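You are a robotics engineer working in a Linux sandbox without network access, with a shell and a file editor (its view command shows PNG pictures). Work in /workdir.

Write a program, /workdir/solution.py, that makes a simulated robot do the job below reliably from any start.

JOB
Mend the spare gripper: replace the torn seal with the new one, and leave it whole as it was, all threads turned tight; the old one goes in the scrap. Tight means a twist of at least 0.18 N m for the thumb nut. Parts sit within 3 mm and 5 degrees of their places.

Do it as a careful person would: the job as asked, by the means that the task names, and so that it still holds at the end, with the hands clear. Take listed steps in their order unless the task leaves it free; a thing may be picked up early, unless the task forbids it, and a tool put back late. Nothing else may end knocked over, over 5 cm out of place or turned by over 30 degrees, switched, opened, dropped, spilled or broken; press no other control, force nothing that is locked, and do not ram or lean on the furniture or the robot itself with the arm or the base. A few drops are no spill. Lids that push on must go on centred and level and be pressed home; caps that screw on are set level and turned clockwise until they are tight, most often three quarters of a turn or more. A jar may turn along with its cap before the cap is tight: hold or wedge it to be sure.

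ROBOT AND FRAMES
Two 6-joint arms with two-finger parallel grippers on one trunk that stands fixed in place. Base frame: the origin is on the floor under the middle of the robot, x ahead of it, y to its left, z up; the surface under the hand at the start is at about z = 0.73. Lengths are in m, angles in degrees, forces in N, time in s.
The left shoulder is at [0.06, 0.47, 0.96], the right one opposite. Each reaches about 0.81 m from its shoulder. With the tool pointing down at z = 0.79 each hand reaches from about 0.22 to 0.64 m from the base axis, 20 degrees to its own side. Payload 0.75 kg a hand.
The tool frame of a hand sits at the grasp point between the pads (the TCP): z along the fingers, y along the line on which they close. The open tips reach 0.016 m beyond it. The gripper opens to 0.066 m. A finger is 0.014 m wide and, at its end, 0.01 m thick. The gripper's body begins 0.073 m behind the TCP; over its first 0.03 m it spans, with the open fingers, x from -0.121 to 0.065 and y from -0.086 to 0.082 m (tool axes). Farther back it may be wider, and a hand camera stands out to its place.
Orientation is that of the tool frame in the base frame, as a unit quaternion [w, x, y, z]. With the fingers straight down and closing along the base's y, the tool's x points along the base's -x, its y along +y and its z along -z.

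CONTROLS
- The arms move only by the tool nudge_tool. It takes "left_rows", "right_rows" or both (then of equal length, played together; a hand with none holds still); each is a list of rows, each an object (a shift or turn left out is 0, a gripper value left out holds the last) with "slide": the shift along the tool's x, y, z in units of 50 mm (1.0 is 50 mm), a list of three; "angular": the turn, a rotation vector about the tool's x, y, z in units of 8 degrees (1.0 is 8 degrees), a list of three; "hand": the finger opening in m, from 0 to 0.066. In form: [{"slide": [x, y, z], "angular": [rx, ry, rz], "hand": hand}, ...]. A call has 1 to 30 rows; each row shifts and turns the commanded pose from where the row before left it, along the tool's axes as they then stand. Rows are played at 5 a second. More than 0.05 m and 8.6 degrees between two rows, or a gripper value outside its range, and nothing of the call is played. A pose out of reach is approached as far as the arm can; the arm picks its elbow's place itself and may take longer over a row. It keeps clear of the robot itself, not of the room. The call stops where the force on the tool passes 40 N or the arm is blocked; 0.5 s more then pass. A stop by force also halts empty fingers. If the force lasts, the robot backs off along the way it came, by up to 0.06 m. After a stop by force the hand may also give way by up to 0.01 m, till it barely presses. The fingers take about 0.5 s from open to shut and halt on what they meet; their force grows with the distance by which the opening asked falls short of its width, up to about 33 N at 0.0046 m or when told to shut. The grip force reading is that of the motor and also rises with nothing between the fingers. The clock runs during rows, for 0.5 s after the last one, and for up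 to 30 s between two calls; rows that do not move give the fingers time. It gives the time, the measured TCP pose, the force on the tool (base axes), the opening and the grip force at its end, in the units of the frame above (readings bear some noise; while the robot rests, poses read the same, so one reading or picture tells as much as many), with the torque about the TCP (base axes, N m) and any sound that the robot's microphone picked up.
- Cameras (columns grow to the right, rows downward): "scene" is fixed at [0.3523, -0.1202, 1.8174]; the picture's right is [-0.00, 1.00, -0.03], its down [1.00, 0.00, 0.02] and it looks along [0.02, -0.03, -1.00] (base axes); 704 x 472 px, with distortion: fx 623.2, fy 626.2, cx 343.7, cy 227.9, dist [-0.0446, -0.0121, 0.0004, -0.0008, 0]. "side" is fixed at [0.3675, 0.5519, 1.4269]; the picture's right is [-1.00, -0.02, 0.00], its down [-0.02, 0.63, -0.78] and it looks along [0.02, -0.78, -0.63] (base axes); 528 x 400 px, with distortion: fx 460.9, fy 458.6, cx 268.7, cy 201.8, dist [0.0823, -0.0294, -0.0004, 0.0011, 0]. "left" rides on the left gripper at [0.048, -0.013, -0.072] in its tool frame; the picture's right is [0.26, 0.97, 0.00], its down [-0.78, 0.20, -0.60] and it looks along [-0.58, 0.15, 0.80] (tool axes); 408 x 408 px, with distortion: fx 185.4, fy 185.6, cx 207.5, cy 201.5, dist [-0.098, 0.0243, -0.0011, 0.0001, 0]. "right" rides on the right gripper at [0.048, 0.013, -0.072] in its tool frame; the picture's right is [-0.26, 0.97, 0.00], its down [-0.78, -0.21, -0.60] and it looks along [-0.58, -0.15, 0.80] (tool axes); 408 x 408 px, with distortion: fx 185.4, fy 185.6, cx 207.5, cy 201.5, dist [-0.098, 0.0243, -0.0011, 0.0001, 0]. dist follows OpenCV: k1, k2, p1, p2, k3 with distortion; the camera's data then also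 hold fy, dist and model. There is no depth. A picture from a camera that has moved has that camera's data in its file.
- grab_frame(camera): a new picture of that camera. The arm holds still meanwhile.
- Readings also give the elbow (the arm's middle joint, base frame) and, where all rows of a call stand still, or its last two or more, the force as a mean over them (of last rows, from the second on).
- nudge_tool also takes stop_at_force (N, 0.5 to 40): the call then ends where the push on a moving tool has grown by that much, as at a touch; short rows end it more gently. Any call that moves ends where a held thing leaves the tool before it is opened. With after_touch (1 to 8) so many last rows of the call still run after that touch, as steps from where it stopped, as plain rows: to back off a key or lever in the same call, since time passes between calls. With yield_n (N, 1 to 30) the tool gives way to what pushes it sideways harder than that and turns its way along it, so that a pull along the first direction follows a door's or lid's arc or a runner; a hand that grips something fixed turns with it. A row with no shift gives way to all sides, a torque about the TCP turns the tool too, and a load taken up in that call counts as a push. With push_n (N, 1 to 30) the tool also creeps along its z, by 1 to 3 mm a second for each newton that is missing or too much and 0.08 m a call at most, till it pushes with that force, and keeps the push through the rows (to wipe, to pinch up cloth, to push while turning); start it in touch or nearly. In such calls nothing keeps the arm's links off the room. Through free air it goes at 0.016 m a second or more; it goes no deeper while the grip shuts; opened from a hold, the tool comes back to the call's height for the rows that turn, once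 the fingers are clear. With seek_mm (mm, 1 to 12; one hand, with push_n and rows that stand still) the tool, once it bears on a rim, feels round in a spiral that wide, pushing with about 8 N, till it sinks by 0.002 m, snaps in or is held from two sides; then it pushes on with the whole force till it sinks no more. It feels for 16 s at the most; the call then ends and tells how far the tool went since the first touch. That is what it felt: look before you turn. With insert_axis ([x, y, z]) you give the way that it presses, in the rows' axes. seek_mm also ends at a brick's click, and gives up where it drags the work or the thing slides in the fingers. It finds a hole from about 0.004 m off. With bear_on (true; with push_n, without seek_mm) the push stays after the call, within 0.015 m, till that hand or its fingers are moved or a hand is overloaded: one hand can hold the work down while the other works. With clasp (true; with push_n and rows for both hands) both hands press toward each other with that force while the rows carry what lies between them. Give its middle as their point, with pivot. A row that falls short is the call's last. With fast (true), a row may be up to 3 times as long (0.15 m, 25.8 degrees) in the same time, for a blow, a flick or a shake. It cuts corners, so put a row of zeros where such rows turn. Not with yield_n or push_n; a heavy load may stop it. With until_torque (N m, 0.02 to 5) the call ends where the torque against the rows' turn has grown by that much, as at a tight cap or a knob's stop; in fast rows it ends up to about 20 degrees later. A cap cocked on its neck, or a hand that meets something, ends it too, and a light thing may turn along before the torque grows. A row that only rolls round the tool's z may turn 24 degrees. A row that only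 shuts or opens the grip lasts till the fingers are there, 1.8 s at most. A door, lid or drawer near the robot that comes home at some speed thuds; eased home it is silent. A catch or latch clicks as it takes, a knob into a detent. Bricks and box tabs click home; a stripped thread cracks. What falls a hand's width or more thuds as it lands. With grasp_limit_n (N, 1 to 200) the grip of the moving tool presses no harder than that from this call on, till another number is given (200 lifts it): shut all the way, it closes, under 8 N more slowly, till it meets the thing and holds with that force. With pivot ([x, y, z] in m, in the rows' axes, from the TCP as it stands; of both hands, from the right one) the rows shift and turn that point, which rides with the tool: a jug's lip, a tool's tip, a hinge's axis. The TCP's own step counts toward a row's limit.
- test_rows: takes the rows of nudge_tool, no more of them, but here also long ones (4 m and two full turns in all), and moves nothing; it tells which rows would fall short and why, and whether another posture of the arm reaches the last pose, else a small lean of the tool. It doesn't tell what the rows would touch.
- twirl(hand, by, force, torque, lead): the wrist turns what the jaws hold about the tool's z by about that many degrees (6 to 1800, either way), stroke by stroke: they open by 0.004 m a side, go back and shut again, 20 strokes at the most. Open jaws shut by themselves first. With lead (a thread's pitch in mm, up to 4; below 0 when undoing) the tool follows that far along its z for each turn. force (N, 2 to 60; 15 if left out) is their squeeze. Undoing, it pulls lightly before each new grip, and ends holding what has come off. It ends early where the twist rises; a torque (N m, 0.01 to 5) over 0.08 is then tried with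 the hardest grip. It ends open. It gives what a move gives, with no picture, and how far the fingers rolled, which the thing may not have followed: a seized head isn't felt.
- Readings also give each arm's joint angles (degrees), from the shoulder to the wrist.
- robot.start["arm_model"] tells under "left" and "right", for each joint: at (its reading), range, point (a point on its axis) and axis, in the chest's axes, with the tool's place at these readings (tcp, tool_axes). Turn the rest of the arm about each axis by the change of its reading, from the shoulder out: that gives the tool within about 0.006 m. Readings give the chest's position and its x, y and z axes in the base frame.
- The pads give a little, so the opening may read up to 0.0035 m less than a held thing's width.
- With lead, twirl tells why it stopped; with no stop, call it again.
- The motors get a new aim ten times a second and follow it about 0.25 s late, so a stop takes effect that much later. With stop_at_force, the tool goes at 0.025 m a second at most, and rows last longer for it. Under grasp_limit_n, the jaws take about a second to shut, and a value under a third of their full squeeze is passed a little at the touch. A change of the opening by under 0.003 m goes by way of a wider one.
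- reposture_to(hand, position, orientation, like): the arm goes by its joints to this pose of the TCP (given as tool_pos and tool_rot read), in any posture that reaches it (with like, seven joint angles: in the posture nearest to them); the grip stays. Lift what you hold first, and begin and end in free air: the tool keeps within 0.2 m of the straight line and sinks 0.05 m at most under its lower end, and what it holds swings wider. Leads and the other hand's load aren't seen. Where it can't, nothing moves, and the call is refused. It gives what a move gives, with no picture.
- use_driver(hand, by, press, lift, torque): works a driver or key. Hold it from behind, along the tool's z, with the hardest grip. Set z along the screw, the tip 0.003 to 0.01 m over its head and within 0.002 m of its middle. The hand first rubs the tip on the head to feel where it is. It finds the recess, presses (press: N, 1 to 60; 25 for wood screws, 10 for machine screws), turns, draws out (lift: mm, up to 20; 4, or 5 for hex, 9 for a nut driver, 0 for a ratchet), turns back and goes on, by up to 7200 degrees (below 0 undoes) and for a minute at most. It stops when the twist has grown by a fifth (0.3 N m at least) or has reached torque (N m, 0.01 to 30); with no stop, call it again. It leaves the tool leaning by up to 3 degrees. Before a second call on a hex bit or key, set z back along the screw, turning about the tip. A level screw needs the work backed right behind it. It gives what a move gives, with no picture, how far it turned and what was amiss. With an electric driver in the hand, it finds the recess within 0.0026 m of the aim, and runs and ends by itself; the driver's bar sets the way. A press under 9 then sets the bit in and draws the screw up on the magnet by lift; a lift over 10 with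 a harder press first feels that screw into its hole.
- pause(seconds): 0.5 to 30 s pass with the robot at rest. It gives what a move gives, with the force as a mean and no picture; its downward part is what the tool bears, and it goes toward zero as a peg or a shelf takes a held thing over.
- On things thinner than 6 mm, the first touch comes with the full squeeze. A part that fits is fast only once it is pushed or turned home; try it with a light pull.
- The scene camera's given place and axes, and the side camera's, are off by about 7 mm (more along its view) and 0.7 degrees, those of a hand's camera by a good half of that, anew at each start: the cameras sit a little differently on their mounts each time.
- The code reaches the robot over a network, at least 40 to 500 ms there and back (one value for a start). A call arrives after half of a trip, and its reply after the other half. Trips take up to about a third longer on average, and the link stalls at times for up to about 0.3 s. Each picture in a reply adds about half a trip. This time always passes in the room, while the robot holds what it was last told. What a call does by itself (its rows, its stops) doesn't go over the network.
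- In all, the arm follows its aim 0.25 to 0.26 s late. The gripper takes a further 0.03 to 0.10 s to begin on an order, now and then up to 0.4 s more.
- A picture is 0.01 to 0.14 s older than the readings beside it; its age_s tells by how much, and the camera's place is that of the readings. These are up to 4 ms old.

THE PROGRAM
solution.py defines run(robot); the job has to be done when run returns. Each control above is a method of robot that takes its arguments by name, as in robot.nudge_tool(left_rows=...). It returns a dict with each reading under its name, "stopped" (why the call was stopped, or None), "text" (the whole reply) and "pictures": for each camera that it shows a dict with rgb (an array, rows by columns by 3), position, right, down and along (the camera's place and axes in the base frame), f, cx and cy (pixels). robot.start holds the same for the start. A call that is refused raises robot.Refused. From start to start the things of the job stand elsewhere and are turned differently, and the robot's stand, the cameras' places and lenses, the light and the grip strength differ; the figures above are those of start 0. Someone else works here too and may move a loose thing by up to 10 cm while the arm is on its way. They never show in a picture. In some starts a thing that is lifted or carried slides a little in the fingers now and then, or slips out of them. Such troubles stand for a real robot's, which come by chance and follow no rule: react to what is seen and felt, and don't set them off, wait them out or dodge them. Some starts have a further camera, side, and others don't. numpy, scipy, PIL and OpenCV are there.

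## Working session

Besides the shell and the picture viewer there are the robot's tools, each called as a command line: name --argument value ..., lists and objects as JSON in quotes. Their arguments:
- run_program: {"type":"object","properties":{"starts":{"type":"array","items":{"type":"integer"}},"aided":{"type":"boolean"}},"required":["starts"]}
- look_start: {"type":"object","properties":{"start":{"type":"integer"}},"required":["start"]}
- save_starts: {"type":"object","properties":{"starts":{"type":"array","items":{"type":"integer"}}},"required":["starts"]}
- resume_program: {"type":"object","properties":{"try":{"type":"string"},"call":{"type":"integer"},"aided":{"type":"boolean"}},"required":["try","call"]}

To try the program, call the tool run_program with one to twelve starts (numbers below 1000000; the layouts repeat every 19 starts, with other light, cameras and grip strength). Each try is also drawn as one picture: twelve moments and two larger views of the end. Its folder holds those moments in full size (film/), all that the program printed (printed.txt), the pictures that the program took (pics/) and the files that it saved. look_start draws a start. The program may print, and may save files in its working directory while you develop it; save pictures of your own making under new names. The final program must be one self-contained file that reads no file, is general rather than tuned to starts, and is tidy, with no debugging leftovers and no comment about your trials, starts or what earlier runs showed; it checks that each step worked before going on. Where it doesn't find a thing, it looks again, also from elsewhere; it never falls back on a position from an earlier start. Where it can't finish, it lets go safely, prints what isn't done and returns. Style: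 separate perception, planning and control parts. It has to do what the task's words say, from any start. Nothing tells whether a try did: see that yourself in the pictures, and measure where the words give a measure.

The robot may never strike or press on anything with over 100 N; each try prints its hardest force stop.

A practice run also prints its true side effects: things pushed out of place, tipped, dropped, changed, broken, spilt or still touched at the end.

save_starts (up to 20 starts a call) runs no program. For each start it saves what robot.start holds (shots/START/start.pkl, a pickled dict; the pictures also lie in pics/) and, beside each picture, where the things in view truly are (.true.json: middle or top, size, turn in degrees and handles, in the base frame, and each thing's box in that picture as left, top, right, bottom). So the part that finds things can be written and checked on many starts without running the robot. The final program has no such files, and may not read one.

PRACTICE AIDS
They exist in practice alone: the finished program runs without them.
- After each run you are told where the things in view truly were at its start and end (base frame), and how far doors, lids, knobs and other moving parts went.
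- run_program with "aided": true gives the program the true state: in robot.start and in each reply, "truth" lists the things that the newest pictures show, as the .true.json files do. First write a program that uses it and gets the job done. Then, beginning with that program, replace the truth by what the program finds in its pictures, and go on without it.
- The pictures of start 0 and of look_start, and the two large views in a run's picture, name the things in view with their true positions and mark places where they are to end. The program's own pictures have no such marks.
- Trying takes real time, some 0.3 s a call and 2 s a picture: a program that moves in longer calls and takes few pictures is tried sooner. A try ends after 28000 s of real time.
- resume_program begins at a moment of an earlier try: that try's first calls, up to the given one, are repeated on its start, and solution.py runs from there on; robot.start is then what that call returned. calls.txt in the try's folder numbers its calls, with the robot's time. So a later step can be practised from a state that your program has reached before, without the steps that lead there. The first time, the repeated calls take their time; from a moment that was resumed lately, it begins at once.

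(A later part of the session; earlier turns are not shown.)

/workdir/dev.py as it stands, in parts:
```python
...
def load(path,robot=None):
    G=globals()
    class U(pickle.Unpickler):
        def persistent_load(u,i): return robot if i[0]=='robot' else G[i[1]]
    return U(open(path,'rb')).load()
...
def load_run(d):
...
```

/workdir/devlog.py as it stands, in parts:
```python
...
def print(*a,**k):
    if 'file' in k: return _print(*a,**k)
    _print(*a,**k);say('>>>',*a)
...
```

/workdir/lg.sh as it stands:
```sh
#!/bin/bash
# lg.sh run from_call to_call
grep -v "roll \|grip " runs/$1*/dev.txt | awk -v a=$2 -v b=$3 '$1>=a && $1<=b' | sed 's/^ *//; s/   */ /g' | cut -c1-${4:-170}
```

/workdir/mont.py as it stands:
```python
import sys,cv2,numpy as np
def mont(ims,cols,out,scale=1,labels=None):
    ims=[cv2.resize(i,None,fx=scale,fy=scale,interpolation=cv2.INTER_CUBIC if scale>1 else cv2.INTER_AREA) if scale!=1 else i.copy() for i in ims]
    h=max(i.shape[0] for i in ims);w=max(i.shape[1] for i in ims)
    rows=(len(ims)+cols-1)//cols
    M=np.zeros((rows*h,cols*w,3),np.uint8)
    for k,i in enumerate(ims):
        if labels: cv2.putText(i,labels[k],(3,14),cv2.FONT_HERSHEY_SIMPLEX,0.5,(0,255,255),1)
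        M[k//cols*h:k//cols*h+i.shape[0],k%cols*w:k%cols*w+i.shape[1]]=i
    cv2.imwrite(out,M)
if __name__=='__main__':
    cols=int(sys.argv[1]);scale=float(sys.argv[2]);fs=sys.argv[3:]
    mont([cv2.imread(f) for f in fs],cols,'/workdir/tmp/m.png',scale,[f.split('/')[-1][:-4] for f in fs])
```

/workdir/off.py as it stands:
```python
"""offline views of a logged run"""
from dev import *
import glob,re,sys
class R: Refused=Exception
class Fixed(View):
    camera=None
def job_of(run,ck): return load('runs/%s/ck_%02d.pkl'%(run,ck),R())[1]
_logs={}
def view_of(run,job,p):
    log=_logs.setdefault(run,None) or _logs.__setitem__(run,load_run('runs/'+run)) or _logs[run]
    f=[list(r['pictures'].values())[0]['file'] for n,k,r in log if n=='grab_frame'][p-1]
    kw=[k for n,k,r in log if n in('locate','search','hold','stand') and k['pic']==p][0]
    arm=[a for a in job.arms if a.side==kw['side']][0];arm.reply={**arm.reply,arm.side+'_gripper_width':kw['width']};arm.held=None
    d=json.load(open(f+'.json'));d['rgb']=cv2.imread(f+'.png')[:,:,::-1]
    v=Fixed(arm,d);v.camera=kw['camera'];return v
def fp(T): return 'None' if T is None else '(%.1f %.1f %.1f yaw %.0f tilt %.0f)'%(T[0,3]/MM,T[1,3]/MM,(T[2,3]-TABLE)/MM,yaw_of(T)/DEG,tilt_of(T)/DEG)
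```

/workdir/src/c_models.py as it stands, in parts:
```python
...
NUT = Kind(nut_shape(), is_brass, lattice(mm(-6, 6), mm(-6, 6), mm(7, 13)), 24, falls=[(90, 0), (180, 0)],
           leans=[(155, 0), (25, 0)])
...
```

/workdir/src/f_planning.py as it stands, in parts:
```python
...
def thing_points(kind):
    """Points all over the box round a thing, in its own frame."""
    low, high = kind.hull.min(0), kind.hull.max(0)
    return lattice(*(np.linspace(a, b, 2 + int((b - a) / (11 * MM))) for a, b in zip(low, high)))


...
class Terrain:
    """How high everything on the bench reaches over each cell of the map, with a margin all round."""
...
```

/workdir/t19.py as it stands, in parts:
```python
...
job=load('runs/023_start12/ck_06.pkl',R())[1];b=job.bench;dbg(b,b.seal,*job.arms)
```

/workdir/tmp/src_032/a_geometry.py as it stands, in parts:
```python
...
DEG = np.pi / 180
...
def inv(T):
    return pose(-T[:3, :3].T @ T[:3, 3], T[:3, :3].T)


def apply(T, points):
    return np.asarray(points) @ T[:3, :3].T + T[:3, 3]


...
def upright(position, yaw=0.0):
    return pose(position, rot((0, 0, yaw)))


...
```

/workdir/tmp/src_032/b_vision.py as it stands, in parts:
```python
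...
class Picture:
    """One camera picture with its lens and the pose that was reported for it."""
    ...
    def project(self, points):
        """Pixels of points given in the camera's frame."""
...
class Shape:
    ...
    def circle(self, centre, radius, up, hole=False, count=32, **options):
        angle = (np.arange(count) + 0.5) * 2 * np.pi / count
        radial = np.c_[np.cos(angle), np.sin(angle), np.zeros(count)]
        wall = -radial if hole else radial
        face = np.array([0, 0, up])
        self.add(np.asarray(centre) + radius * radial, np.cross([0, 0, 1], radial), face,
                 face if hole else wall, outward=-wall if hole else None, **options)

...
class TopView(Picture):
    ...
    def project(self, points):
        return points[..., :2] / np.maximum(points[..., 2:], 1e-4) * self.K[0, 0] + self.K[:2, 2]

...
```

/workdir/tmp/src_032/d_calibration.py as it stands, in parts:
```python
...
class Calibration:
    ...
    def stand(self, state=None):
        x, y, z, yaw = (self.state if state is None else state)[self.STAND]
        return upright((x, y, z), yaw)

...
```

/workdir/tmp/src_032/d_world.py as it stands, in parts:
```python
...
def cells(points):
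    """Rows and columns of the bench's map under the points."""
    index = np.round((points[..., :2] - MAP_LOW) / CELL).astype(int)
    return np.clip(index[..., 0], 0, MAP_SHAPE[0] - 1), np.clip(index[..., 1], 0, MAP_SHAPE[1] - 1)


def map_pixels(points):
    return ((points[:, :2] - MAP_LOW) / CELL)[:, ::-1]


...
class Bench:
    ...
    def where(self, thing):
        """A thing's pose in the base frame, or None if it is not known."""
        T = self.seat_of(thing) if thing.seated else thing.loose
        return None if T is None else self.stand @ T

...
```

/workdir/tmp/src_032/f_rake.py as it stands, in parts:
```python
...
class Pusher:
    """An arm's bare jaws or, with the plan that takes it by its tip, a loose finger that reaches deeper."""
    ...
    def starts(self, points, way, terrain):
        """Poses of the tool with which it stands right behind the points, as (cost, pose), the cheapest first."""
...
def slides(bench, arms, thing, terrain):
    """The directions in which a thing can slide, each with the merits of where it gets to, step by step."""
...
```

View /workdir/tmp/m.png

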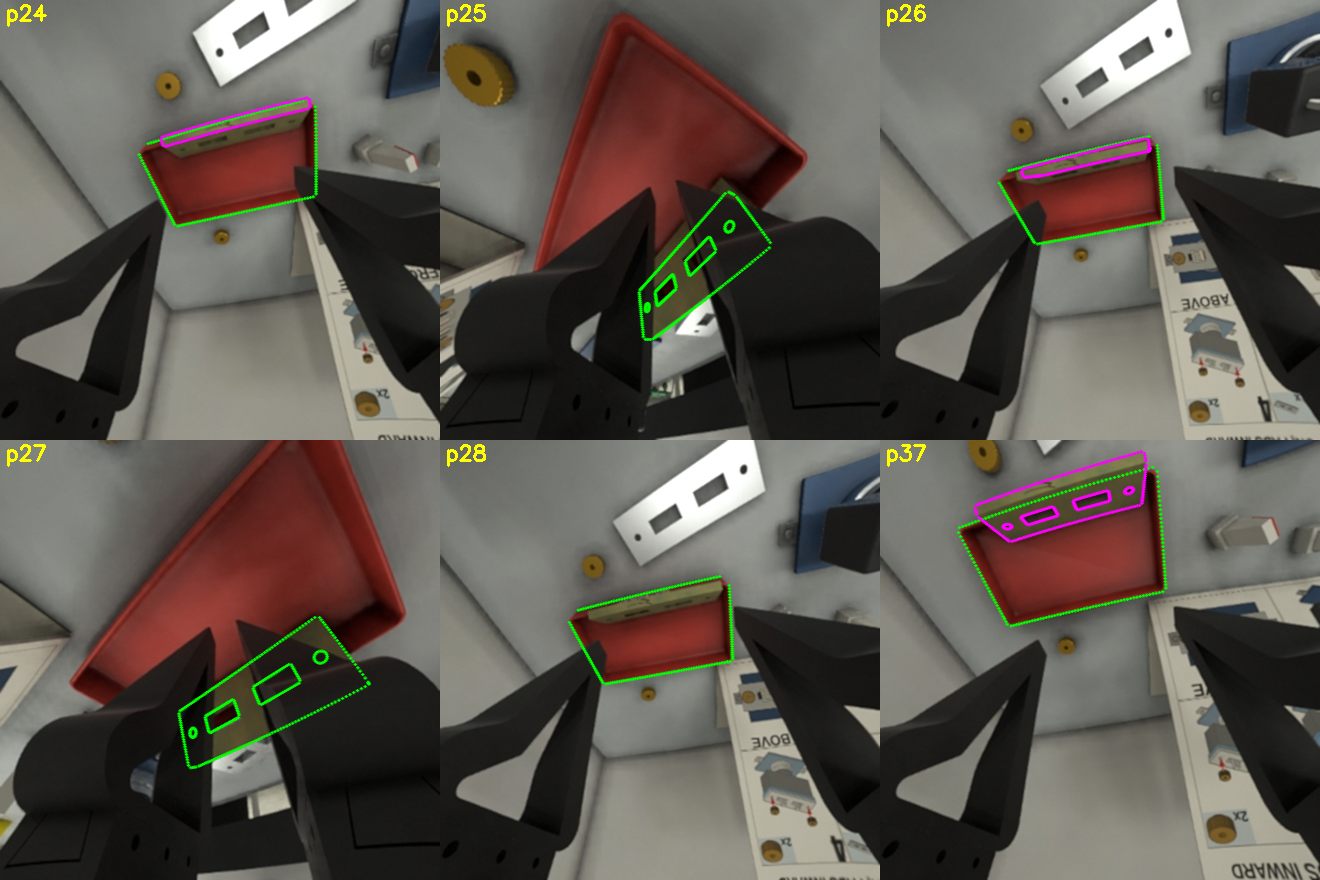

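```bash
cd /workdir && ./lg.sh 034_start28 82 92 190; echo ...; ./lg.sh 034_start28 260 274 190; echo; echo == 30; ./lg.sh 034_start30 340 402 190
```

```text
82 212 !! MONKEY dropped thumb nut at (470.4 -176.6 146.2 yaw 137 tilt 0) v [ 0. -0.03 -0.07] now [([550.0, -175.0, 12.0], 90), ([414.0, -193.0, 139.0], 0)]
82 212 >>> trying again: the thumb nut slipped out of the jaws
85 220 went right (469.7 -177.7 193.8 yaw 0 lean 1) miss [-0.34 -0.88 -2.46] F [ 2.1 1.8 -0.2]
86 220 search p14 thumb nut (False,) (549.5 -183.3 8.4 yaw -166 tilt 90) m0.73/n39 m0.73/n39 m0.66/n40 true-bel [2.45 0.52 3.57] tilt 90 1.5s
86 220 CHECKPOINT 03
86 220 BRING thumb nut table
86 220 plan right cost 0.33 from (410.9 -192.3 127.3 yaw 0 tilt 0) tool (410.9 -192.3 146.4 yaw -60 lean 0) to (510.0 -250.0 -3.7 yaw 30 tilt 0) tool (510.0 -250.0 15.4 yaw -60 lean 0) 0.4s
87 226 went right (410.6 -190.2 191.3 yaw -60 lean 0) miss [-0.24 2.07 2.04] F [ 1.9 1. -0.1]
88 226 stand p15 right True m0.89/n319 innov [0.5 0.3 -0.7 | 0.1 -0.1 -0.0] 0.0s
...
262 620 settle True 3 miss [-0.4 0.1 -0.3 | -0.4 0.5 -0.0]
263 623 sink 7.2 tool (410.2 -129.5 153.6 yaw -90 lean 1) part (409.8 -128.9 137.0 yaw 0 tilt 1) F [-1.9 -0.6 -2.1] w 55.0
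264 625 let go (411.5 -128.3 120.5 yaw 0 tilt 0) F [1.4 0.3 8.7]
267 630 stand p38 right True m0.88/n441 innov [-0.5 -0.3 -0.4 | -0.0 -0.2 -0.1] 0.0s
267 630 locate p38 cover plate (410.7 -128.7 120.4 yaw 0 tilt 0) m0.90/n324 [0.2 0.1 0.3 | 0.0 0.0 0.1] true-bel [ 4.3 -0.31 1.08] tilt 0
267 630 CHECKPOINT 08
267 630 BRING thumb nut seat
267 630 plan NONE 0.0s
267 630 push NONE 2.0s
267 630 >>> trying again: there is no way to take the thumb nut
268 637 went right (523.0 -198.7 200.2 yaw 10 lean 0) miss [-0.35 -0.91 2.07] F [-2.4 -2.2 -1. ]
269 637 search p39 thumb nut (False,) None m0.64/n41 m0.65/n41 m0.53/n66 1.4s
269 637 search p39 thumb nut (True,) None m0.60/n67 m0.60/n67 m0.53/n68 3.6s
270 647 went right (551.4 -183.9 196.3 yaw 90 lean 0) miss [ 2.2 -1.28 -1.8 ] F [10.1 6.1 2.9]
271 647 search p40 scrap tray () None 0.0s
271 647 search p40 thumb nut (False,) (548.7 -179.8 10.3 yaw -179 tilt 90) m0.79/n43 m0.79/n43 m0.78/n43 true-bel [ 1.43 -3.24 1.72] tilt 90 1.6s
271 647 plan NONE 0.0s
271 647 push NONE 1.9s
271 647 >>> trying again: there is no way to take the thumb nut
272 655 went right (521.4 -195.6 197.8 yaw 11 lean 0) miss [-1.5 -0.48 -0.34] F [ 0.1 -1.5 -1.9]
273 655 search p41 thumb nut (False,) None m0.69/n41 m0.69/n41 m0.56/n67 1.3s
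273 655 search p41 thumb nut (True,) (548.8 -181.3 10.3 yaw -175 tilt 90) m0.54/n67 m0.54/n67 m0.55/n66 true-bel [ 1.86 -1.68 1.72] tilt 90 3.5s
273 655 plan NONE 0.0s
273 655 push NONE 2.1s
273 655 >>> trying again: there is no way to take the thumb nut
274 665 went right (524.5 -196.5 199.8 yaw 10 lean 0) miss [1.56 0.09 1.63] F [-0.5 0.6 -2.3]

== 30
380 909 ! stopped in row 3 (right hand): the torque grew by the amount asked; the commanded pose is now the measured one None
388 917 stand p48 right True m0.80/n572 innov [1.2 -1.3 0.1 | -0.1 0.4 0.2] 0.1s
388 917 CHECKPOINT 10
388 917 BRING finger seat
388 917 plan right final cost 0.04 from (508.9 -239.6 0.3 yaw 1 tilt 0) tool (509.0 -242.6 53.3 yaw 91 lean 0) to (369.7 -104.2 132.3 yaw 0 tilt 0) tool (369.7 -107.2 185.3 yaw 90 lean 0) 0.
389 921 went right (511.4 -239.5 125.0 yaw 93 lean 0) miss [2.37 3.11 1.7 ] F [-0.1 -1.2 -0.9]
390 921 search p49 scrap tray () None 0.0s
390 921 locate p49 finger None m0.00/n127 expected (508.9 -239.6 0.3 yaw 1 tilt 0) true-bel [166.03 -52.96 -27.52] tilt 93
390 921 >>> trying again: the finger is not where it was
391 926 went right (509.6 -238.4 200.8 yaw 1 lean 0) miss [0.69 1.21 0.52] F [2.9 1. 0.9]
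392 926 search p50 scrap tray () (460.4 -398.8 -1.8 yaw -0 tilt 0) m0.99/n139 m0.99/n139 m0.58/n103 true-bel [-6.45 -1.17 1.77] tilt 0 0.3s
392 926 search p50 finger (False,) (384.3 -307.4 15.6 yaw 77 tilt 89) m0.71/n170 m0.53/n210 m0.55/n209 true-bel [ -66.05 -138.31 23.27] tilt 0 2.3s
392 926 plan NONE 0.0s
392 926 push right jaws (384.3 -307.4 15.6 yaw 77 tilt 89) (482.9 -182.0 31.0 yaw -120 lean 32) (440.9 -254.7 31.0 yaw -120 lean 32) 1.3s
393 935 went right (488.2 -206.0 69.6 yaw -120 lean 32) miss [-0.89 -1.01 0.48] F [ 3. 1.3 -2.1]
394 935 locate p51 finger None m0.20/n115 expected (384.3 -307.4 15.6 yaw 77 tilt 89) true-bel [ -66.05 -138.31 23.27] tilt 0
394 935 >>> trying again: the finger is not where it was
395 941 went right (384.7 -306.7 200.5 yaw 0 lean 0) miss [0.42 0.76 0.28] F [2.7 1.5 0.9]
396 941 search p52 scrap tray () (463.3 -396.8 -5.9 yaw -0 tilt 0) m0.89/n129 m0.88/n129 m0.34/n159 true-bel [-9.28 -3.18 5.94] tilt 0 0.3s
396 941 search p52 finger (False,) None m0.59/n182 m0.60/n197 m0.55/n172 2.1s
396 941 search p52 finger (True,) None m0.58/n179 m0.60/n194 m0.62/n192 3.5s
397 952 went right (384.1 -308.2 199.5 yaw 90 lean 0) miss [-0.19 -0.77 -0.76] F [ 0.9 0.1 -0.7]
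398 952 search p53 scrap tray () (463.6 -395.4 -6.2 yaw 1 tilt 0) m1.00/n104 m0.99/n103 m1.00/n103 true-bel [-9.62 -4.58 6.18] tilt 0 0.2s
398 952 search p53 finger (False,) None m0.62/n166 m0.64/n191 m0.66/n158 2.7s
398 952 search p53 finger (True,) (411.2 -359.9 32.8 yaw 178 tilt 30) m0.73/n176 m0.65/n160 m0.51/n214 true-bel [ -87.75 -145.86 -26.96] tilt 0 4.5s
398 952 plan right final cost 0.20 from (411.2 -359.9 32.8 yaw 178 tilt 30) tool (406.6 -331.0 77.1 yaw -92 lean 30) to (369.7 -104.2 132.3 yaw 0 tilt 0) tool (369.7 -107.2 185.3 yaw 90 lean
400 967 went right (400.0 -296.7 138.7 yaw -92 lean 30) miss [-0.24 -0.49 1.21] F [-2. -1. -1.7]
401 967 search p54 scrap tray () (459.7 -401.3 -2.0 yaw 0 tilt 0) m0.99/n104 m0.84/n106 m0.38/n110 true-bel [-5.75 1.25 2.02] tilt 0 0.3s
401 967 locate p54 finger None m0.39/n126 expected (411.2 -359.9 32.8 yaw 178 tilt 30) true-bel [ -87.75 -145.86 -26.96] tilt 0
401 967 >>> trying again: the finger is not where it was
```

```bash
cd /workdir && python3 pv.py runs/034_start30 3 440 49 50 52 53 54 55; grep -i "moved\|someone\|event" runs/034_start30/*.txt | head; ls runs/034_start30 runs/034_start30/film | head -40
```

```text
runs/034_start30:
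calls.txt
ck_00.pkl
ck_01.pkl
ck_02.pkl
ck_03.pkl
ck_04.pkl
ck_05.pkl
ck_06.pkl
ck_07.pkl
ck_08.pkl
ck_09.pkl
ck_10.pkl
dev.txt
film
film.png
log.pkl
pics
printed.txt
solution.py

runs/034_start30/film:
00_0s.png
01_46s.png
02_99s.png
03_146s.png
04_210s.png
05_316s.png
06_423s.png
07_619s.png
08_731s.png
09_867s.png
10_1072s.png
11_1256s.png
```

View /workdir/tmp/m.png

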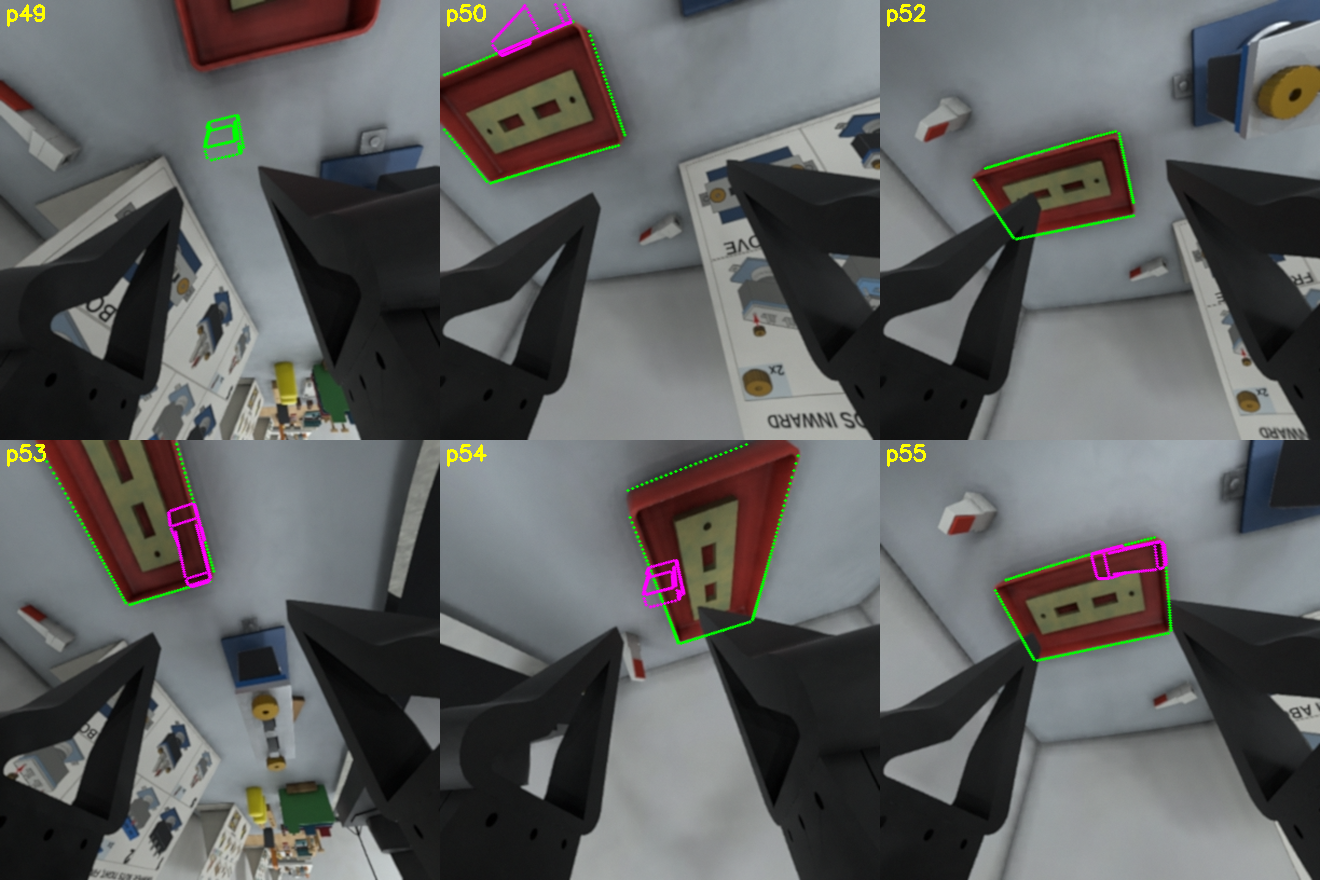

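```bash
cd /workdir && python3 - <<'E'
from dev import *
log=load_run('runs/034_start30')
last={}
for i,(n,k,r) in enumerate(log):
    if isinstance(r,dict) and r.get('truth'):
        fs=sorted([(np.round(np.array(t.get('middle',t.get('top')))*1000).tolist()) for t in r['truth'] if 'finger' in t['name']])
        if fs!=last: print(i,n,r.get('time'),fs)
        last=fs
E
./lg.sh 034_start30 85 96 170
```

```text
86 204 sink -8.0 tool (370.9 -64.8 155.5 yaw -156 lean 4) part F [ 0.4 0. -1.7] w 24.9
87 210 ! None thud
89 212 !! MONKEY dropped thumb nut at (495.8 -251.2 120.1 yaw 102 tilt 1) v [ 0.01 -0.04 -0.02] now [([539.0, -236.0, 8.0], 0), ([364.0, -193.0, 139.0], 0)]
89 212 >>> trying again: the thumb nut slipped out of the jaws
92 218 went right (496.8 -250.8 196.5 yaw 1 lean 0) miss [ 0.68 0.54 -2.62] F [5.7 2.2 1.6]
93 218 search p14 scrap tray () (461.6 -399.2 -3.2 yaw 0 tilt 0) m0.99/n152 m0.99/n152 m0.54/n111 true-bel [-7.56 -0.81 3.2 ] tilt 0 0.2s
93 218 search p14 thumb nut (False,) (546.7 -231.6 -0.9 yaw 0 tilt 0) m1.00/n48 m0.94/n45 m0.94/n45 true-bel [-7.67 -4.41 0.92] tilt 0 1.4s
93 218 CHECKPOINT 03
93 218 BRING thumb nut table
93 218 plan right cost 0.29 from (371.2 -191.0 130.1 yaw 0 tilt 0) tool (371.2 -191.0 149.2 yaw 45 lean 0) to (580.0 -400.0 -0.9 yaw 90 tilt 0) tool (580.0 -400.0 18.2 ya
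94 224 went right (371.3 -190.3 192.8 yaw 46 lean 0) miss [0.07 0.75 0.77] F [ 0.5 0.7 -0.1]
95 224 stand p15 right True m0.72/n358 innov [-0.6 0.0 -0.6 | 0.0 -0.0 0.0] 0.0sTraceback (most recent call last):
  File "<stdin>", line 6, in <module>
TypeError: unsupported operand type(s) for *: 'NoneType' and 'int'
```

```bash
cd /workdir && python3 - <<'E'
from dev import *
log=load_run('runs/034_start30')
last={}
for i,(n,k,r) in enumerate(log):
    if isinstance(r,dict) and r.get('truth'):
        fs=[t for t in r['truth'] if 'finger' in t['name']]
        if not last: print(fs[0])
        key=[k for k in fs[0] if isinstance(fs[0][k],list) and len(fs[0][k])==3][0] if fs else None
        fs=sorted([(np.round(np.array(t[key])*1000).tolist()) for t in fs])
        if fs!=last: print(i,n,r.get('time'),fs)
        last=fs or last
E
grep -n "went\|!" runs/034_start30/dev.txt | awk '$3<700' | sed 's/^[0-9]*: *//; s/   */ /g' | cut -c1-110 | tail -50
```

```text
{'name': 'gripper finger', 'centre': [0.364, -0.107, 0.901], 'size': [0.027, 0.026, 0.078], 'yaw': -90.0, 'tilt': 0, 'foot_top_z': [0.862, 0.94]}
0 start 0.0 [[364.0, -153.0, 901.0], [364.0, -107.0, 901.0]]
32 nudge_tool 64.9 [[364.0, -153.0, 901.0], [503.0, -243.0, 780.0]]
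33 nudge_tool 67.1 [[364.0, -153.0, 901.0], [501.0, -244.0, 769.0]]
34 nudge_tool 69.1 [[364.0, -153.0, 901.0], [503.0, -243.0, 769.0]]
35 nudge_tool 70.3 [[364.0, -153.0, 901.0], [504.0, -243.0, 769.0]]
46 nudge_tool 93.7 [[320.0, -485.0, 780.0], [504.0, -243.0, 769.0]]
47 nudge_tool 95.7 [[320.0, -484.0, 771.0], [504.0, -243.0, 769.0]]
48 nudge_tool 97.7 [[320.0, -484.0, 769.0], [504.0, -243.0, 769.0]]
49 nudge_tool 99.1 [[320.0, -485.0, 769.0], [504.0, -243.0, 769.0]]
99 nudge_tool 210.2 [[320.0, -485.0, 769.0], [673.0, -294.0, 743.0]]
100 nudge_tool 211.6 [[320.0, -485.0, 769.0], [675.0, -294.0, 742.0]]
7 18 went right (353.9 -162.0 282.9 yaw 90 lean 0) miss [1.52 0.31 0.28] F [-0.1 -1.1 -1.1]
10 26 went right (353.4 -100.6 283.8 yaw -90 lean 0) miss [0.96 1.41 2.05] F [3.9 4.2 1. ]
12 31 went right (299.2 -352.9 319.0 yaw -0 lean 0) miss [-0.77 -0.37 -1.02] F [ 1. 0.9 -1.2]
13 35 went left (292.4 30.2 300.8 yaw -62 lean 0) miss [ 1.72 1.38 -0.05] F [-2.7 4.2 -3.3]
15 40 went left (287.1 -23.1 260.4 yaw -19 lean 0) miss [0.52 0.2 0.9 ] F [ 2.3 -4.6 0.9]
17 46 went left (299.1 353.8 319.7 yaw 0 lean 0) miss [-0.95 1.26 -0.3 ] F [ 0.3 0. -0.3]
18 51 went right (370.0 -105.1 254.6 yaw 91 lean 0) miss [-1.26 1.72 0.52] F [2.5 3.4 1.7]
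24 65 ! None pop
24 65 went right (511.8 -241.8 65.1 yaw 90 lean 0) miss [ 1.76 0.37 -0.65] F [ 3.7 1. -2.6]
31 81 went right (372.8 -147.3 255.8 yaw -89 lean 0) miss [0.39 1.18 2.37] F [1.1 2.3 0.3]
36 94 ! None pop
36 94 went right (332.6 -479.9 62.1 yaw -150 lean 0) miss [ 0.62 -1.06 -2.71] F [ 2.4 0.4 -3.1]
42 110 went right (370.6 -62.2 192.0 yaw -89 lean 0) miss [-0.32 2.46 -0.15] F [-2.1 -2.6 -1.2]
87 210 ! None thud
89 212 !! MONKEY dropped thumb nut at (495.8 -251.2 120.1 yaw 102 tilt 1) v [ 0.01 -0.04 -0.02] now [([539.0, 
92 218 went right (496.8 -250.8 196.5 yaw 1 lean 0) miss [ 0.68 0.54 -2.62] F [5.7 2.2 1.6]
94 224 went right (371.3 -190.3 192.8 yaw 46 lean 0) miss [0.07 0.75 0.77] F [ 0.5 0.7 -0.1]
133 318 went right (581.3 -397.3 30.9 yaw 0 lean 0) miss [ 1.29 2.73 -0.48] F [-3.1 -0.4 -1.8]
139 332 went right (370.1 -127.6 174.7 yaw 91 lean 0) miss [-0.54 0.66 -1.24] F [ 3. 3.7 -0.3]
144 344 went right (307.8 -320.8 29.3 yaw 105 lean 0) miss [-2.12 -1.27 -0.65] F [-0.3 -0.5 -2.4]
150 356 went right (370.2 -129.1 166.6 yaw 91 lean 0) miss [-0.46 -0.77 -0.14] F [-1.5 -0.7 -1.5]
155 367 went right (400.7 -396.5 88.5 yaw 90 lean 0) miss [-0.66 1.07 -0.14] F [ 1.1 0.3 -1.3]
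157 370 went right (457.6 -395.6 32.0 yaw 91 lean 1) miss [-1.2 -1.13 -1.15] F [-3.1 -0.8 0. ]
160 373 !! MONKEY dropped torn seal at (458.9 -397.7 12.3 yaw 0 tilt 0) v [ 0.01 0. -0.01] now [([454.0, -402.
163 382 went right (460.4 -393.2 198.5 yaw 0 lean 0) miss [ 1.33 1.33 -0.02] F [3.6 0.6 0. ]
165 388 went right (327.7 22.2 70.1 yaw 70 lean 0) miss [-1.41 1.05 1.63] F [3.9 6.3 0.4]
173 404 went right (370.2 -128.6 171.1 yaw 90 lean 1) miss [-0.16 -1.34 -5.95] F [-0.9 -1.7 -2.6]
183 423 !! MONKEY dropped new seal at (372.2 -127.2 136.5 yaw -0 tilt 1) v [ 0. 0.01 -0. ] now [([364.0, -131.
186 431 went right (372.6 -124.9 201.4 yaw -0 lean 1) miss [0.86 0.89 2.88] F [ 3.4 3. -0.1]
188 436 went right (370.1 -128.9 166.8 yaw -89 lean 0) miss [-0.31 -0.43 0.31] F [ 0.3 0.1 -0.6]
193 447 went right (370.4 -131.0 177.7 yaw -90 lean 0) miss [ 0.24 -1.36 -1.04] F [ 2. 1.3 -0.9]
206 470 went right (312.8 -317.9 54.2 yaw -75 lean 0) miss [ 2.05 0.76 -0.3 ] F [ 0.5 -0.8 -1. ]
211 480 went right (368.2 -130.0 186.8 yaw -89 lean 0) miss [-2.03 -2.03 -1.08] F [-3.3 -4.2 -3.2]
222 498 !! MONKEY dropped cover plate at (369.3 -128.8 136.6 yaw 0 tilt 1) v [-0. 0. 0.] now [([363.0, -131.0,
225 507 went right (368.6 -129.1 201.9 yaw 0 lean 0) miss [-0.61 -0.42 2.35] F [ 0.8 0.3 -0.1]
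227 512 went right (371.1 -128.6 177.8 yaw -90 lean 0) miss [ 0.87 -0.21 1.3 ] F [3. 3.8 0.1]
232 521 went right (370.5 -127.4 180.6 yaw -89 lean 0) miss [ 0.47 0.07 -1.69] F [-0.2 0.2 -2.4]
244 548 went right (534.3 -234.9 63.9 yaw -165 lean 12) miss [-0.61 -0.02 1. ] F [ 0.4 1. -0.9]
250 561 went right (581.0 -468.2 34.3 yaw 150 lean 12) miss [ 2.27 1.05 -0.15] F [ 2.2 -0.9 -1.6]
256 575 went right (581.0 -469.4 61.0 yaw 30 lean 0) miss [ 0.42 0.01 -0.69] F [ 4.6 0. -1.4]
261 587 went right (367.4 -68.0 180.7 yaw 75 lean 1) miss [-1.91 -1.35 -1.04] F [ 0.2 0.6 -0.6]
269 608 went right (372.0 -64.9 199.4 yaw -60 lean 0) miss [1.9 0.28 0.69] F [ 1.8 1.6 -0.7]
```

```bash
cd /workdir && cat > t31.py <<'E'
from off import *
run='034_start28';job=job_of(run,8);b=job.bench
nut=b.nuts[0];print(fp(b.where(nut)),[fp(b.where(t)) for t in b.things])
t=Terrain(b,nut)
im=cv2.applyColorMap(np.uint8(np.clip(t.height/0.2,0,1)*255),cv2.COLORMAP_JET);im[(t.height==0)&b.bare]=(255,255,255);im[(t.height==0)&~b.bare]=(150,150,150)
p=map_pixels(b.where(nut)[None,:3,3])[0];cv2.circle(im,tuple(np.int32(p)),6,(0,0,0),1)
r0,c0=cells(np.array([0.2,-0.6]));r1,c1=cells(np.array([0.79,0.2]))
im=cv2.resize(im[r0:r1,c0:c1],None,fx=1.6,fy=1.6,interpolation=0)
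f=cv2.imread('runs/%s/film/'%run+sorted(os.listdir('runs/%s/film'%run))[-2]);f=cv2.resize(f,(int(f.shape[1]*im.shape[0]/f.shape[0]),im.shape[0]))
cv2.imwrite('tmp/m.png',np.hstack([im,f]))
for way,m in slides(b,job.arms,nut,t): 
    n=len(list(Pusher(job.arms[0]).starts(apply(b.where(nut),thing_points(NUT)),way,Terrain(b))))
    print(np.round(np.degrees(np.arctan2(way[1],way[0]))),np.round(m[:6],2),n)
E
python3 t31.py
```

```text
(549.2 -182.6 10.3 yaw -166 tilt 90) ['(385.6 -498.8 -1.9 yaw -60 tilt 0)', '(290.7 -169.3 -1.9 yaw 179 tilt 0)', '(549.2 -182.6 10.3 yaw -166 tilt 90)', '(529.4 -259.1 -1.9 yaw 0 tilt 0)', '(410.5 -128.8 120.1 yaw 0 tilt 0)', '(504.1 -400.0 2.5 yaw -1 tilt 2)', '(410.5 -128.8 110.1 yaw 0 tilt 0)', '(504.1 -398.3 -1.9 yaw -0 tilt 0)']
90.0 [-0.6   0.38  0.37  0.34  0.35  0.35] 0
105.0 [-0.59  0.4   0.42  0.41  0.43  0.45] 0
120.0 [-0.57  0.43  0.47  0.45  0.41  0.38] 0
135.0 [-0.54  0.47  0.46  0.41  0.36  0.28] 0
150.0 [-0.53  0.5   0.45  0.39  0.27  0.12] 0
165.0 [-0.52  0.51  0.44  0.38  0.2   0.06] 0
180.0 [-0.52  0.51  0.45  0.39  0.21  0.09] 0
-165.0 [-0.51  0.53  0.48  0.43  0.27  0.15] 0
-150.0 [-0.52  0.52  0.5   0.47  0.4   0.37] 0
-135.0 [-0.53  0.5   0.54  0.52  0.5   0.49] 0
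-120.0 [-0.56  0.47  0.53  0.52  0.45  0.73] 0
-105.0 [-0.58  0.43  0.47  0.47  0.65  0.34] 0
-90.0 [-0.57  0.41  0.4   0.45  0.4   0.37] 0
```

View /workdir/tmp/m.png

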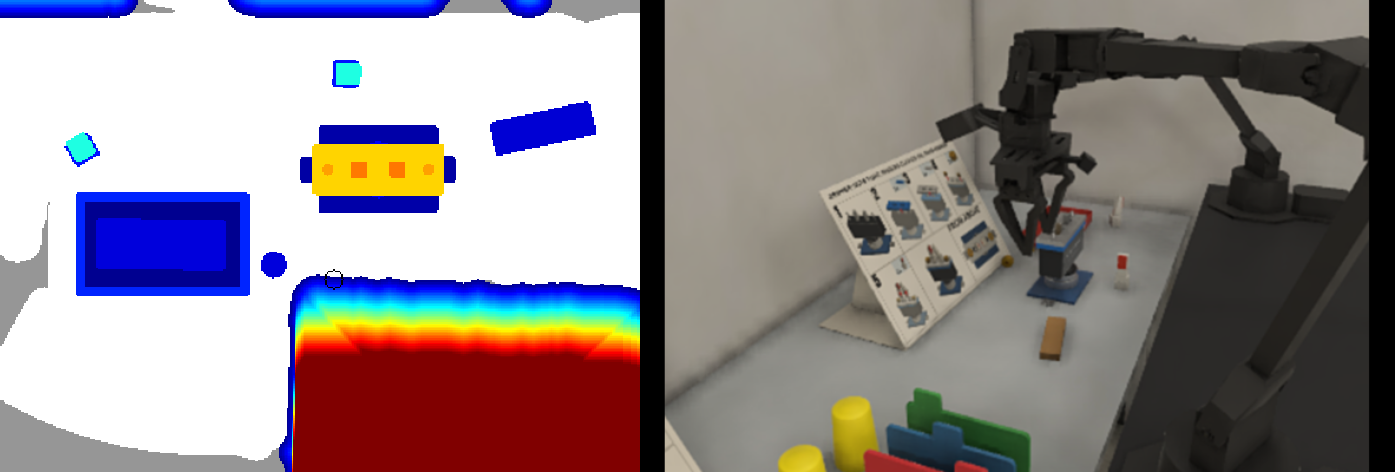

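```bash
cd /workdir; cat t14.py; python3 - <<'E'
from dev import *
log=load_run('runs/034_start28')
for t in log[0][2]['truth']: print(t)
E
```

```text
"""coverage incl. raking"""
from dev import *
import sys,time
from multiprocessing import Pool
class R: Refused=Exception
def upgrade(job):
    b=job.bench
    for t in b.things: t.__dict__.setdefault('tried',[])
    if not hasattr(b,'inland'):
        inland = np.zeros(MAP_SHAPE, np.uint8);paint(inland, np.argwhere(b.bare)[::7, ::-1], 1, 0);b.inland = cv2.erode(inland, disc(15 * MM / CELL)) > 0
    return job
def collides(b,thing,T):
    pts=apply(T,thing.kind.hull if thing.kind is NUT else thing_points(thing.kind))
    if pts[:,0].mean()<.225: return True
    for c in b.solids(thing)+[PLATFORM]:
        eq=ConvexHull(c).equations
        if ((pts@eq[:,:3].T+eq[:,3]).max(1)<-.2*MM).any(): return True
    return b.strange[cells(pts)].max()>.03
def case(a):
    run,ck,idx,rest,xy,yaw=a
    job=upgrade(load('runs/%s/ck_%02d.pkl'%(run,ck),R())[1])
    b=job.bench;thing=b.things[idx];b.lose(thing,None)
    T=b.stand@upright((*xy,0),yaw)@thing.kind.rests[rest]
    if collides(b,thing,T):
        T=shift(z=5.5*MM)@T
        if collides(b,thing,T): return -1,0
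    ter=Terrain(b,thing);t=time.time()
    for k in range(3):
        b.note(thing,T)
        if any(any(feasible_grasps(arm,thing,T,ter,GRASPS[thing.kind])) for arm in job.arms): return k+1,time.time()-t
        sw=plan_push(b,job.arms,thing) if k<2 else None
        if not sw: return 0 if k==0 else 4,time.time()-t
        d=sw[2][:3,3]-sw[1][:3,3];T=shift(*(d-unit(d)*9*MM))@T
        T=shift(z=b.ground(apply(T,thing.kind.middle),thing)-apply(T,thing.kind.hull)[:,2].min())@T
SET={'nut':(8,2,0),'nutside':(8,2,1),'nutflip':(8,2,2),'fing1':(11,1,1),'fing3':(11,1,3),'fing4':(11,1,4),'plate':(7,4,0),'seal':(6,6,0),'torn':(5,5,0)}
if __name__=='__main__':
  runs=sys.argv[1].split(',');names=sys.argv[2].split(',');N=int(sys.argv[3]);rows=[]
  with Pool(2) as p:
    for run in runs:
      ims=[]
      for nm in names:
        rng=np.random.default_rng(0);ck,idx,rest=SET[nm]
        cs=[(run,ck,idx,rest,(rng.normal(0,.055),rng.uniform(-.13,.13)),rng.uniform(0,6.28)) for _ in range(N)]
        r,t=np.array(p.map(case,cs,1)).T;r=r.astype(int)
        print(run,nm,'direct %d one %d two %d | none %d stuck %d'%tuple((r==k).sum() for k in(1,2,3,0,4)),'max %.0fs'%t.max(),flush=True)
        job=load('runs/%s/ck_%02d.pkl'%(run,ck),R())[1];b=job.bench;ter=Terrain(b,b.things[idx])
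        im=np.repeat(np.uint8(230-np.clip(ter.height/0.2,0,1)**.4*200)[...,None],3,2)
        for c,k in zip(cs,r):
            if k>=0: cv2.circle(im,tuple(map(int,map_pixels(apply(b.stand,[(*c[4],0)]))[0])),3,[(0,0,255),(0,170,0),(255,120,0),(255,0,255),(0,160,255)][k],-1)
        im=im[35:265,130:470].copy();cv2.putText(im,run[4:]+' '+nm,(2,12),0,.45,(255,255,255));ims.append(np.pad(im,((2,2),(2,2),(0,0))))
      rows.append(np.hstack(ims))
  cv2.imwrite('tmp/m.png',np.vstack(rows))
{'name': 'seal', 'centre': [0.362, 0.076, 0.749], 'size': [0.154, 0.054, 0.01], 'yaw': -78.0, 'tilt': 0, 'foot_top_z': [0.744, 0.754]}
{'name': 'cover plate', 'centre': [0.414, -0.13, 0.856], 'size': [0.156, 0.056, 0.009], 'yaw': -90.0, 'tilt': 0, 'foot_top_z': [0.852, 0.861]}
{'name': 'thumb nut', 'centre': [0.414, -0.067, 0.869], 'size': [0.026, 0.025, 0.016], 'yaw': -90.0, 'tilt': 0, 'foot_top_z': [0.861, 0.877]}
{'name': 'gripper finger', 'centre': [0.414, -0.107, 0.901], 'size': [0.027, 0.026, 0.078], 'yaw': -90.0, 'tilt': 0, 'foot_top_z': [0.862, 0.94]}
{'name': 'thumb nut', 'centre': [0.414, -0.193, 0.869], 'size': [0.026, 0.025, 0.016], 'yaw': -90.0, 'tilt': 0, 'foot_top_z': [0.861, 0.877]}
{'name': 'gripper finger', 'centre': [0.414, -0.153, 0.901], 'size': [0.027, 0.026, 0.078], 'yaw': 90.0, 'tilt': 0, 'foot_top_z': [0.862, 0.94]}
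{'name': 'torn seal', 'centre': [0.414, -0.13, 0.847], 'size': [0.154, 0.054, 0.01], 'yaw': -90.0, 'tilt': 0, 'foot_top_z': [0.842, 0.852]}
{'name': 'scrap', 'top': [0.504, -0.4, 0.733], 'size': [0.2, 0.11], 'yaw': -90.0}
{'name': 'seal block', 'centre': [0.362, 0.076, 0.737], 'size': [0.12, 0.034, 0.014], 'yaw': -78.0, 'tilt': 0, 'foot_top_z': [0.73, 0.744]}
{'name': 'scrap tray', 'centre': [0.504, -0.4, 0.745], 'size': [0.21, 0.12, 0.03], 'yaw': -90.0, 'tilt': 0, 'foot_top_z': [0.73, 0.76]}
{'name': 'leaflet', 'centre': [0.668, -0.014, 0.863], 'size': [0.42, 0.193, 0.265], 'yaw': -93.0, 'tilt': 0, 'foot_top_z': [0.73, 0.995]}
```

```bash
cd /workdir && python3 - <<'E'
from dev import *
import pickle,glob
ims=[]
for s in (0,9):
    st=pickle.load(open('shots/%d/start.pkl'%s,'rb'))
    tr=json.load(open(glob.glob('shots/%d/pics/*scene*.true.json'%s)[0]))
    tr=tr if isinstance(tr,list) else tr.get('things',tr)
    L=[t for t in tr if t['name']=='leaflet'][0];print(L)
    for cam in ('side','scene'):
        if cam not in st['pictures']: continue
        d=st['pictures'][cam];p=Picture(d);C=p.reported
        T=upright((*L['centre'][:2],.73),L['yaw']*DEG)
        im=np.ascontiguousarray(d['rgb'][:,:,::-1]);im=cv2.resize(im,None,fx=1.2,fy=1.2)
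        for ang,col in ((54,(0,0,255)),(60,(0,255,0)),(65.6,(255,0,0))):
            pts=[(x,y,z) for x,y,z in ((-.21,-.0965,0),(.21,-.0965,0),(.21,-.0965+.265/np.tan(ang*DEG),.265),(-.21,-.0965+.265/np.tan(ang*DEG),.265))]
            px=p.project(apply(inv(C)@T,pts))*1.2
            cv2.polylines(im,[np.int32(px)],True,col,1)
        ims.append(cv2.resize(im,(int(im.shape[1]*480/im.shape[0]),480)))
cv2.imwrite('tmp/m.png',np.hstack(ims[:2]))
E
```

```text
Traceback (most recent call last):
  File "<stdin>", line 8, in <module>
IndexError: list index out of range
```

View /workdir/tmp/m.png

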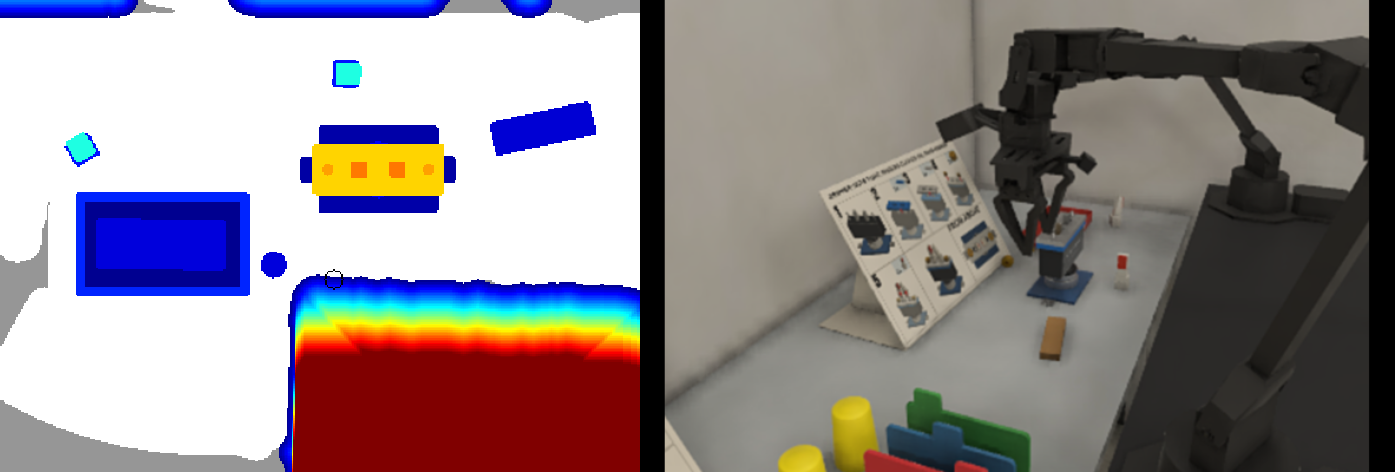

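```bash
cd /workdir && python3 - <<'E'
from off import *
run='034_start28';job=job_of(run,8);log=load_run('runs/'+run)
L=[t for t in log[0][2]['truth'] if t['name']=='leaflet'][0]
b=job.bench
off=b.stand[:3,3]-(.414,-.13,.73)
T=upright(np.array((*L['centre'][:2],.73))+off,L['yaw']*DEG)
ims=[]
for p in (4,5,7):
    v=view_of(run,job,p);im=cv2.resize(np.ascontiguousarray(v.picture.rgb[:,:,::-1]),None,fx=1.2,fy=1.2)
    for ang,col in ((54,(0,0,255)),(60,(0,255,0)),(65.6,(255,0,0))):
        c=np.array([(-.21,-.0965,0),(.21,-.0965,0),(.21,-.0965+.265/np.tan(ang*DEG),.265),(-.21,-.0965+.265/np.tan(ang*DEG),.265)])
        pts=np.concatenate([np.linspace(c[i],c[(i+1)%4],40) for i in range(4)])
        q=apply(inv(v.camera)@T,pts);q=q[q[:,2]>.02];q=q[np.abs(q[:,:2]/q[:,2:]).max(1)<1.5]
        for u in v.picture.project(q)*1.2: cv2.circle(im,tuple(map(int,u)),1,col,-1)
    ims.append(im)
cv2.imwrite('tmp/m.png',np.hstack(ims))
E
```

```text
(no output)
```

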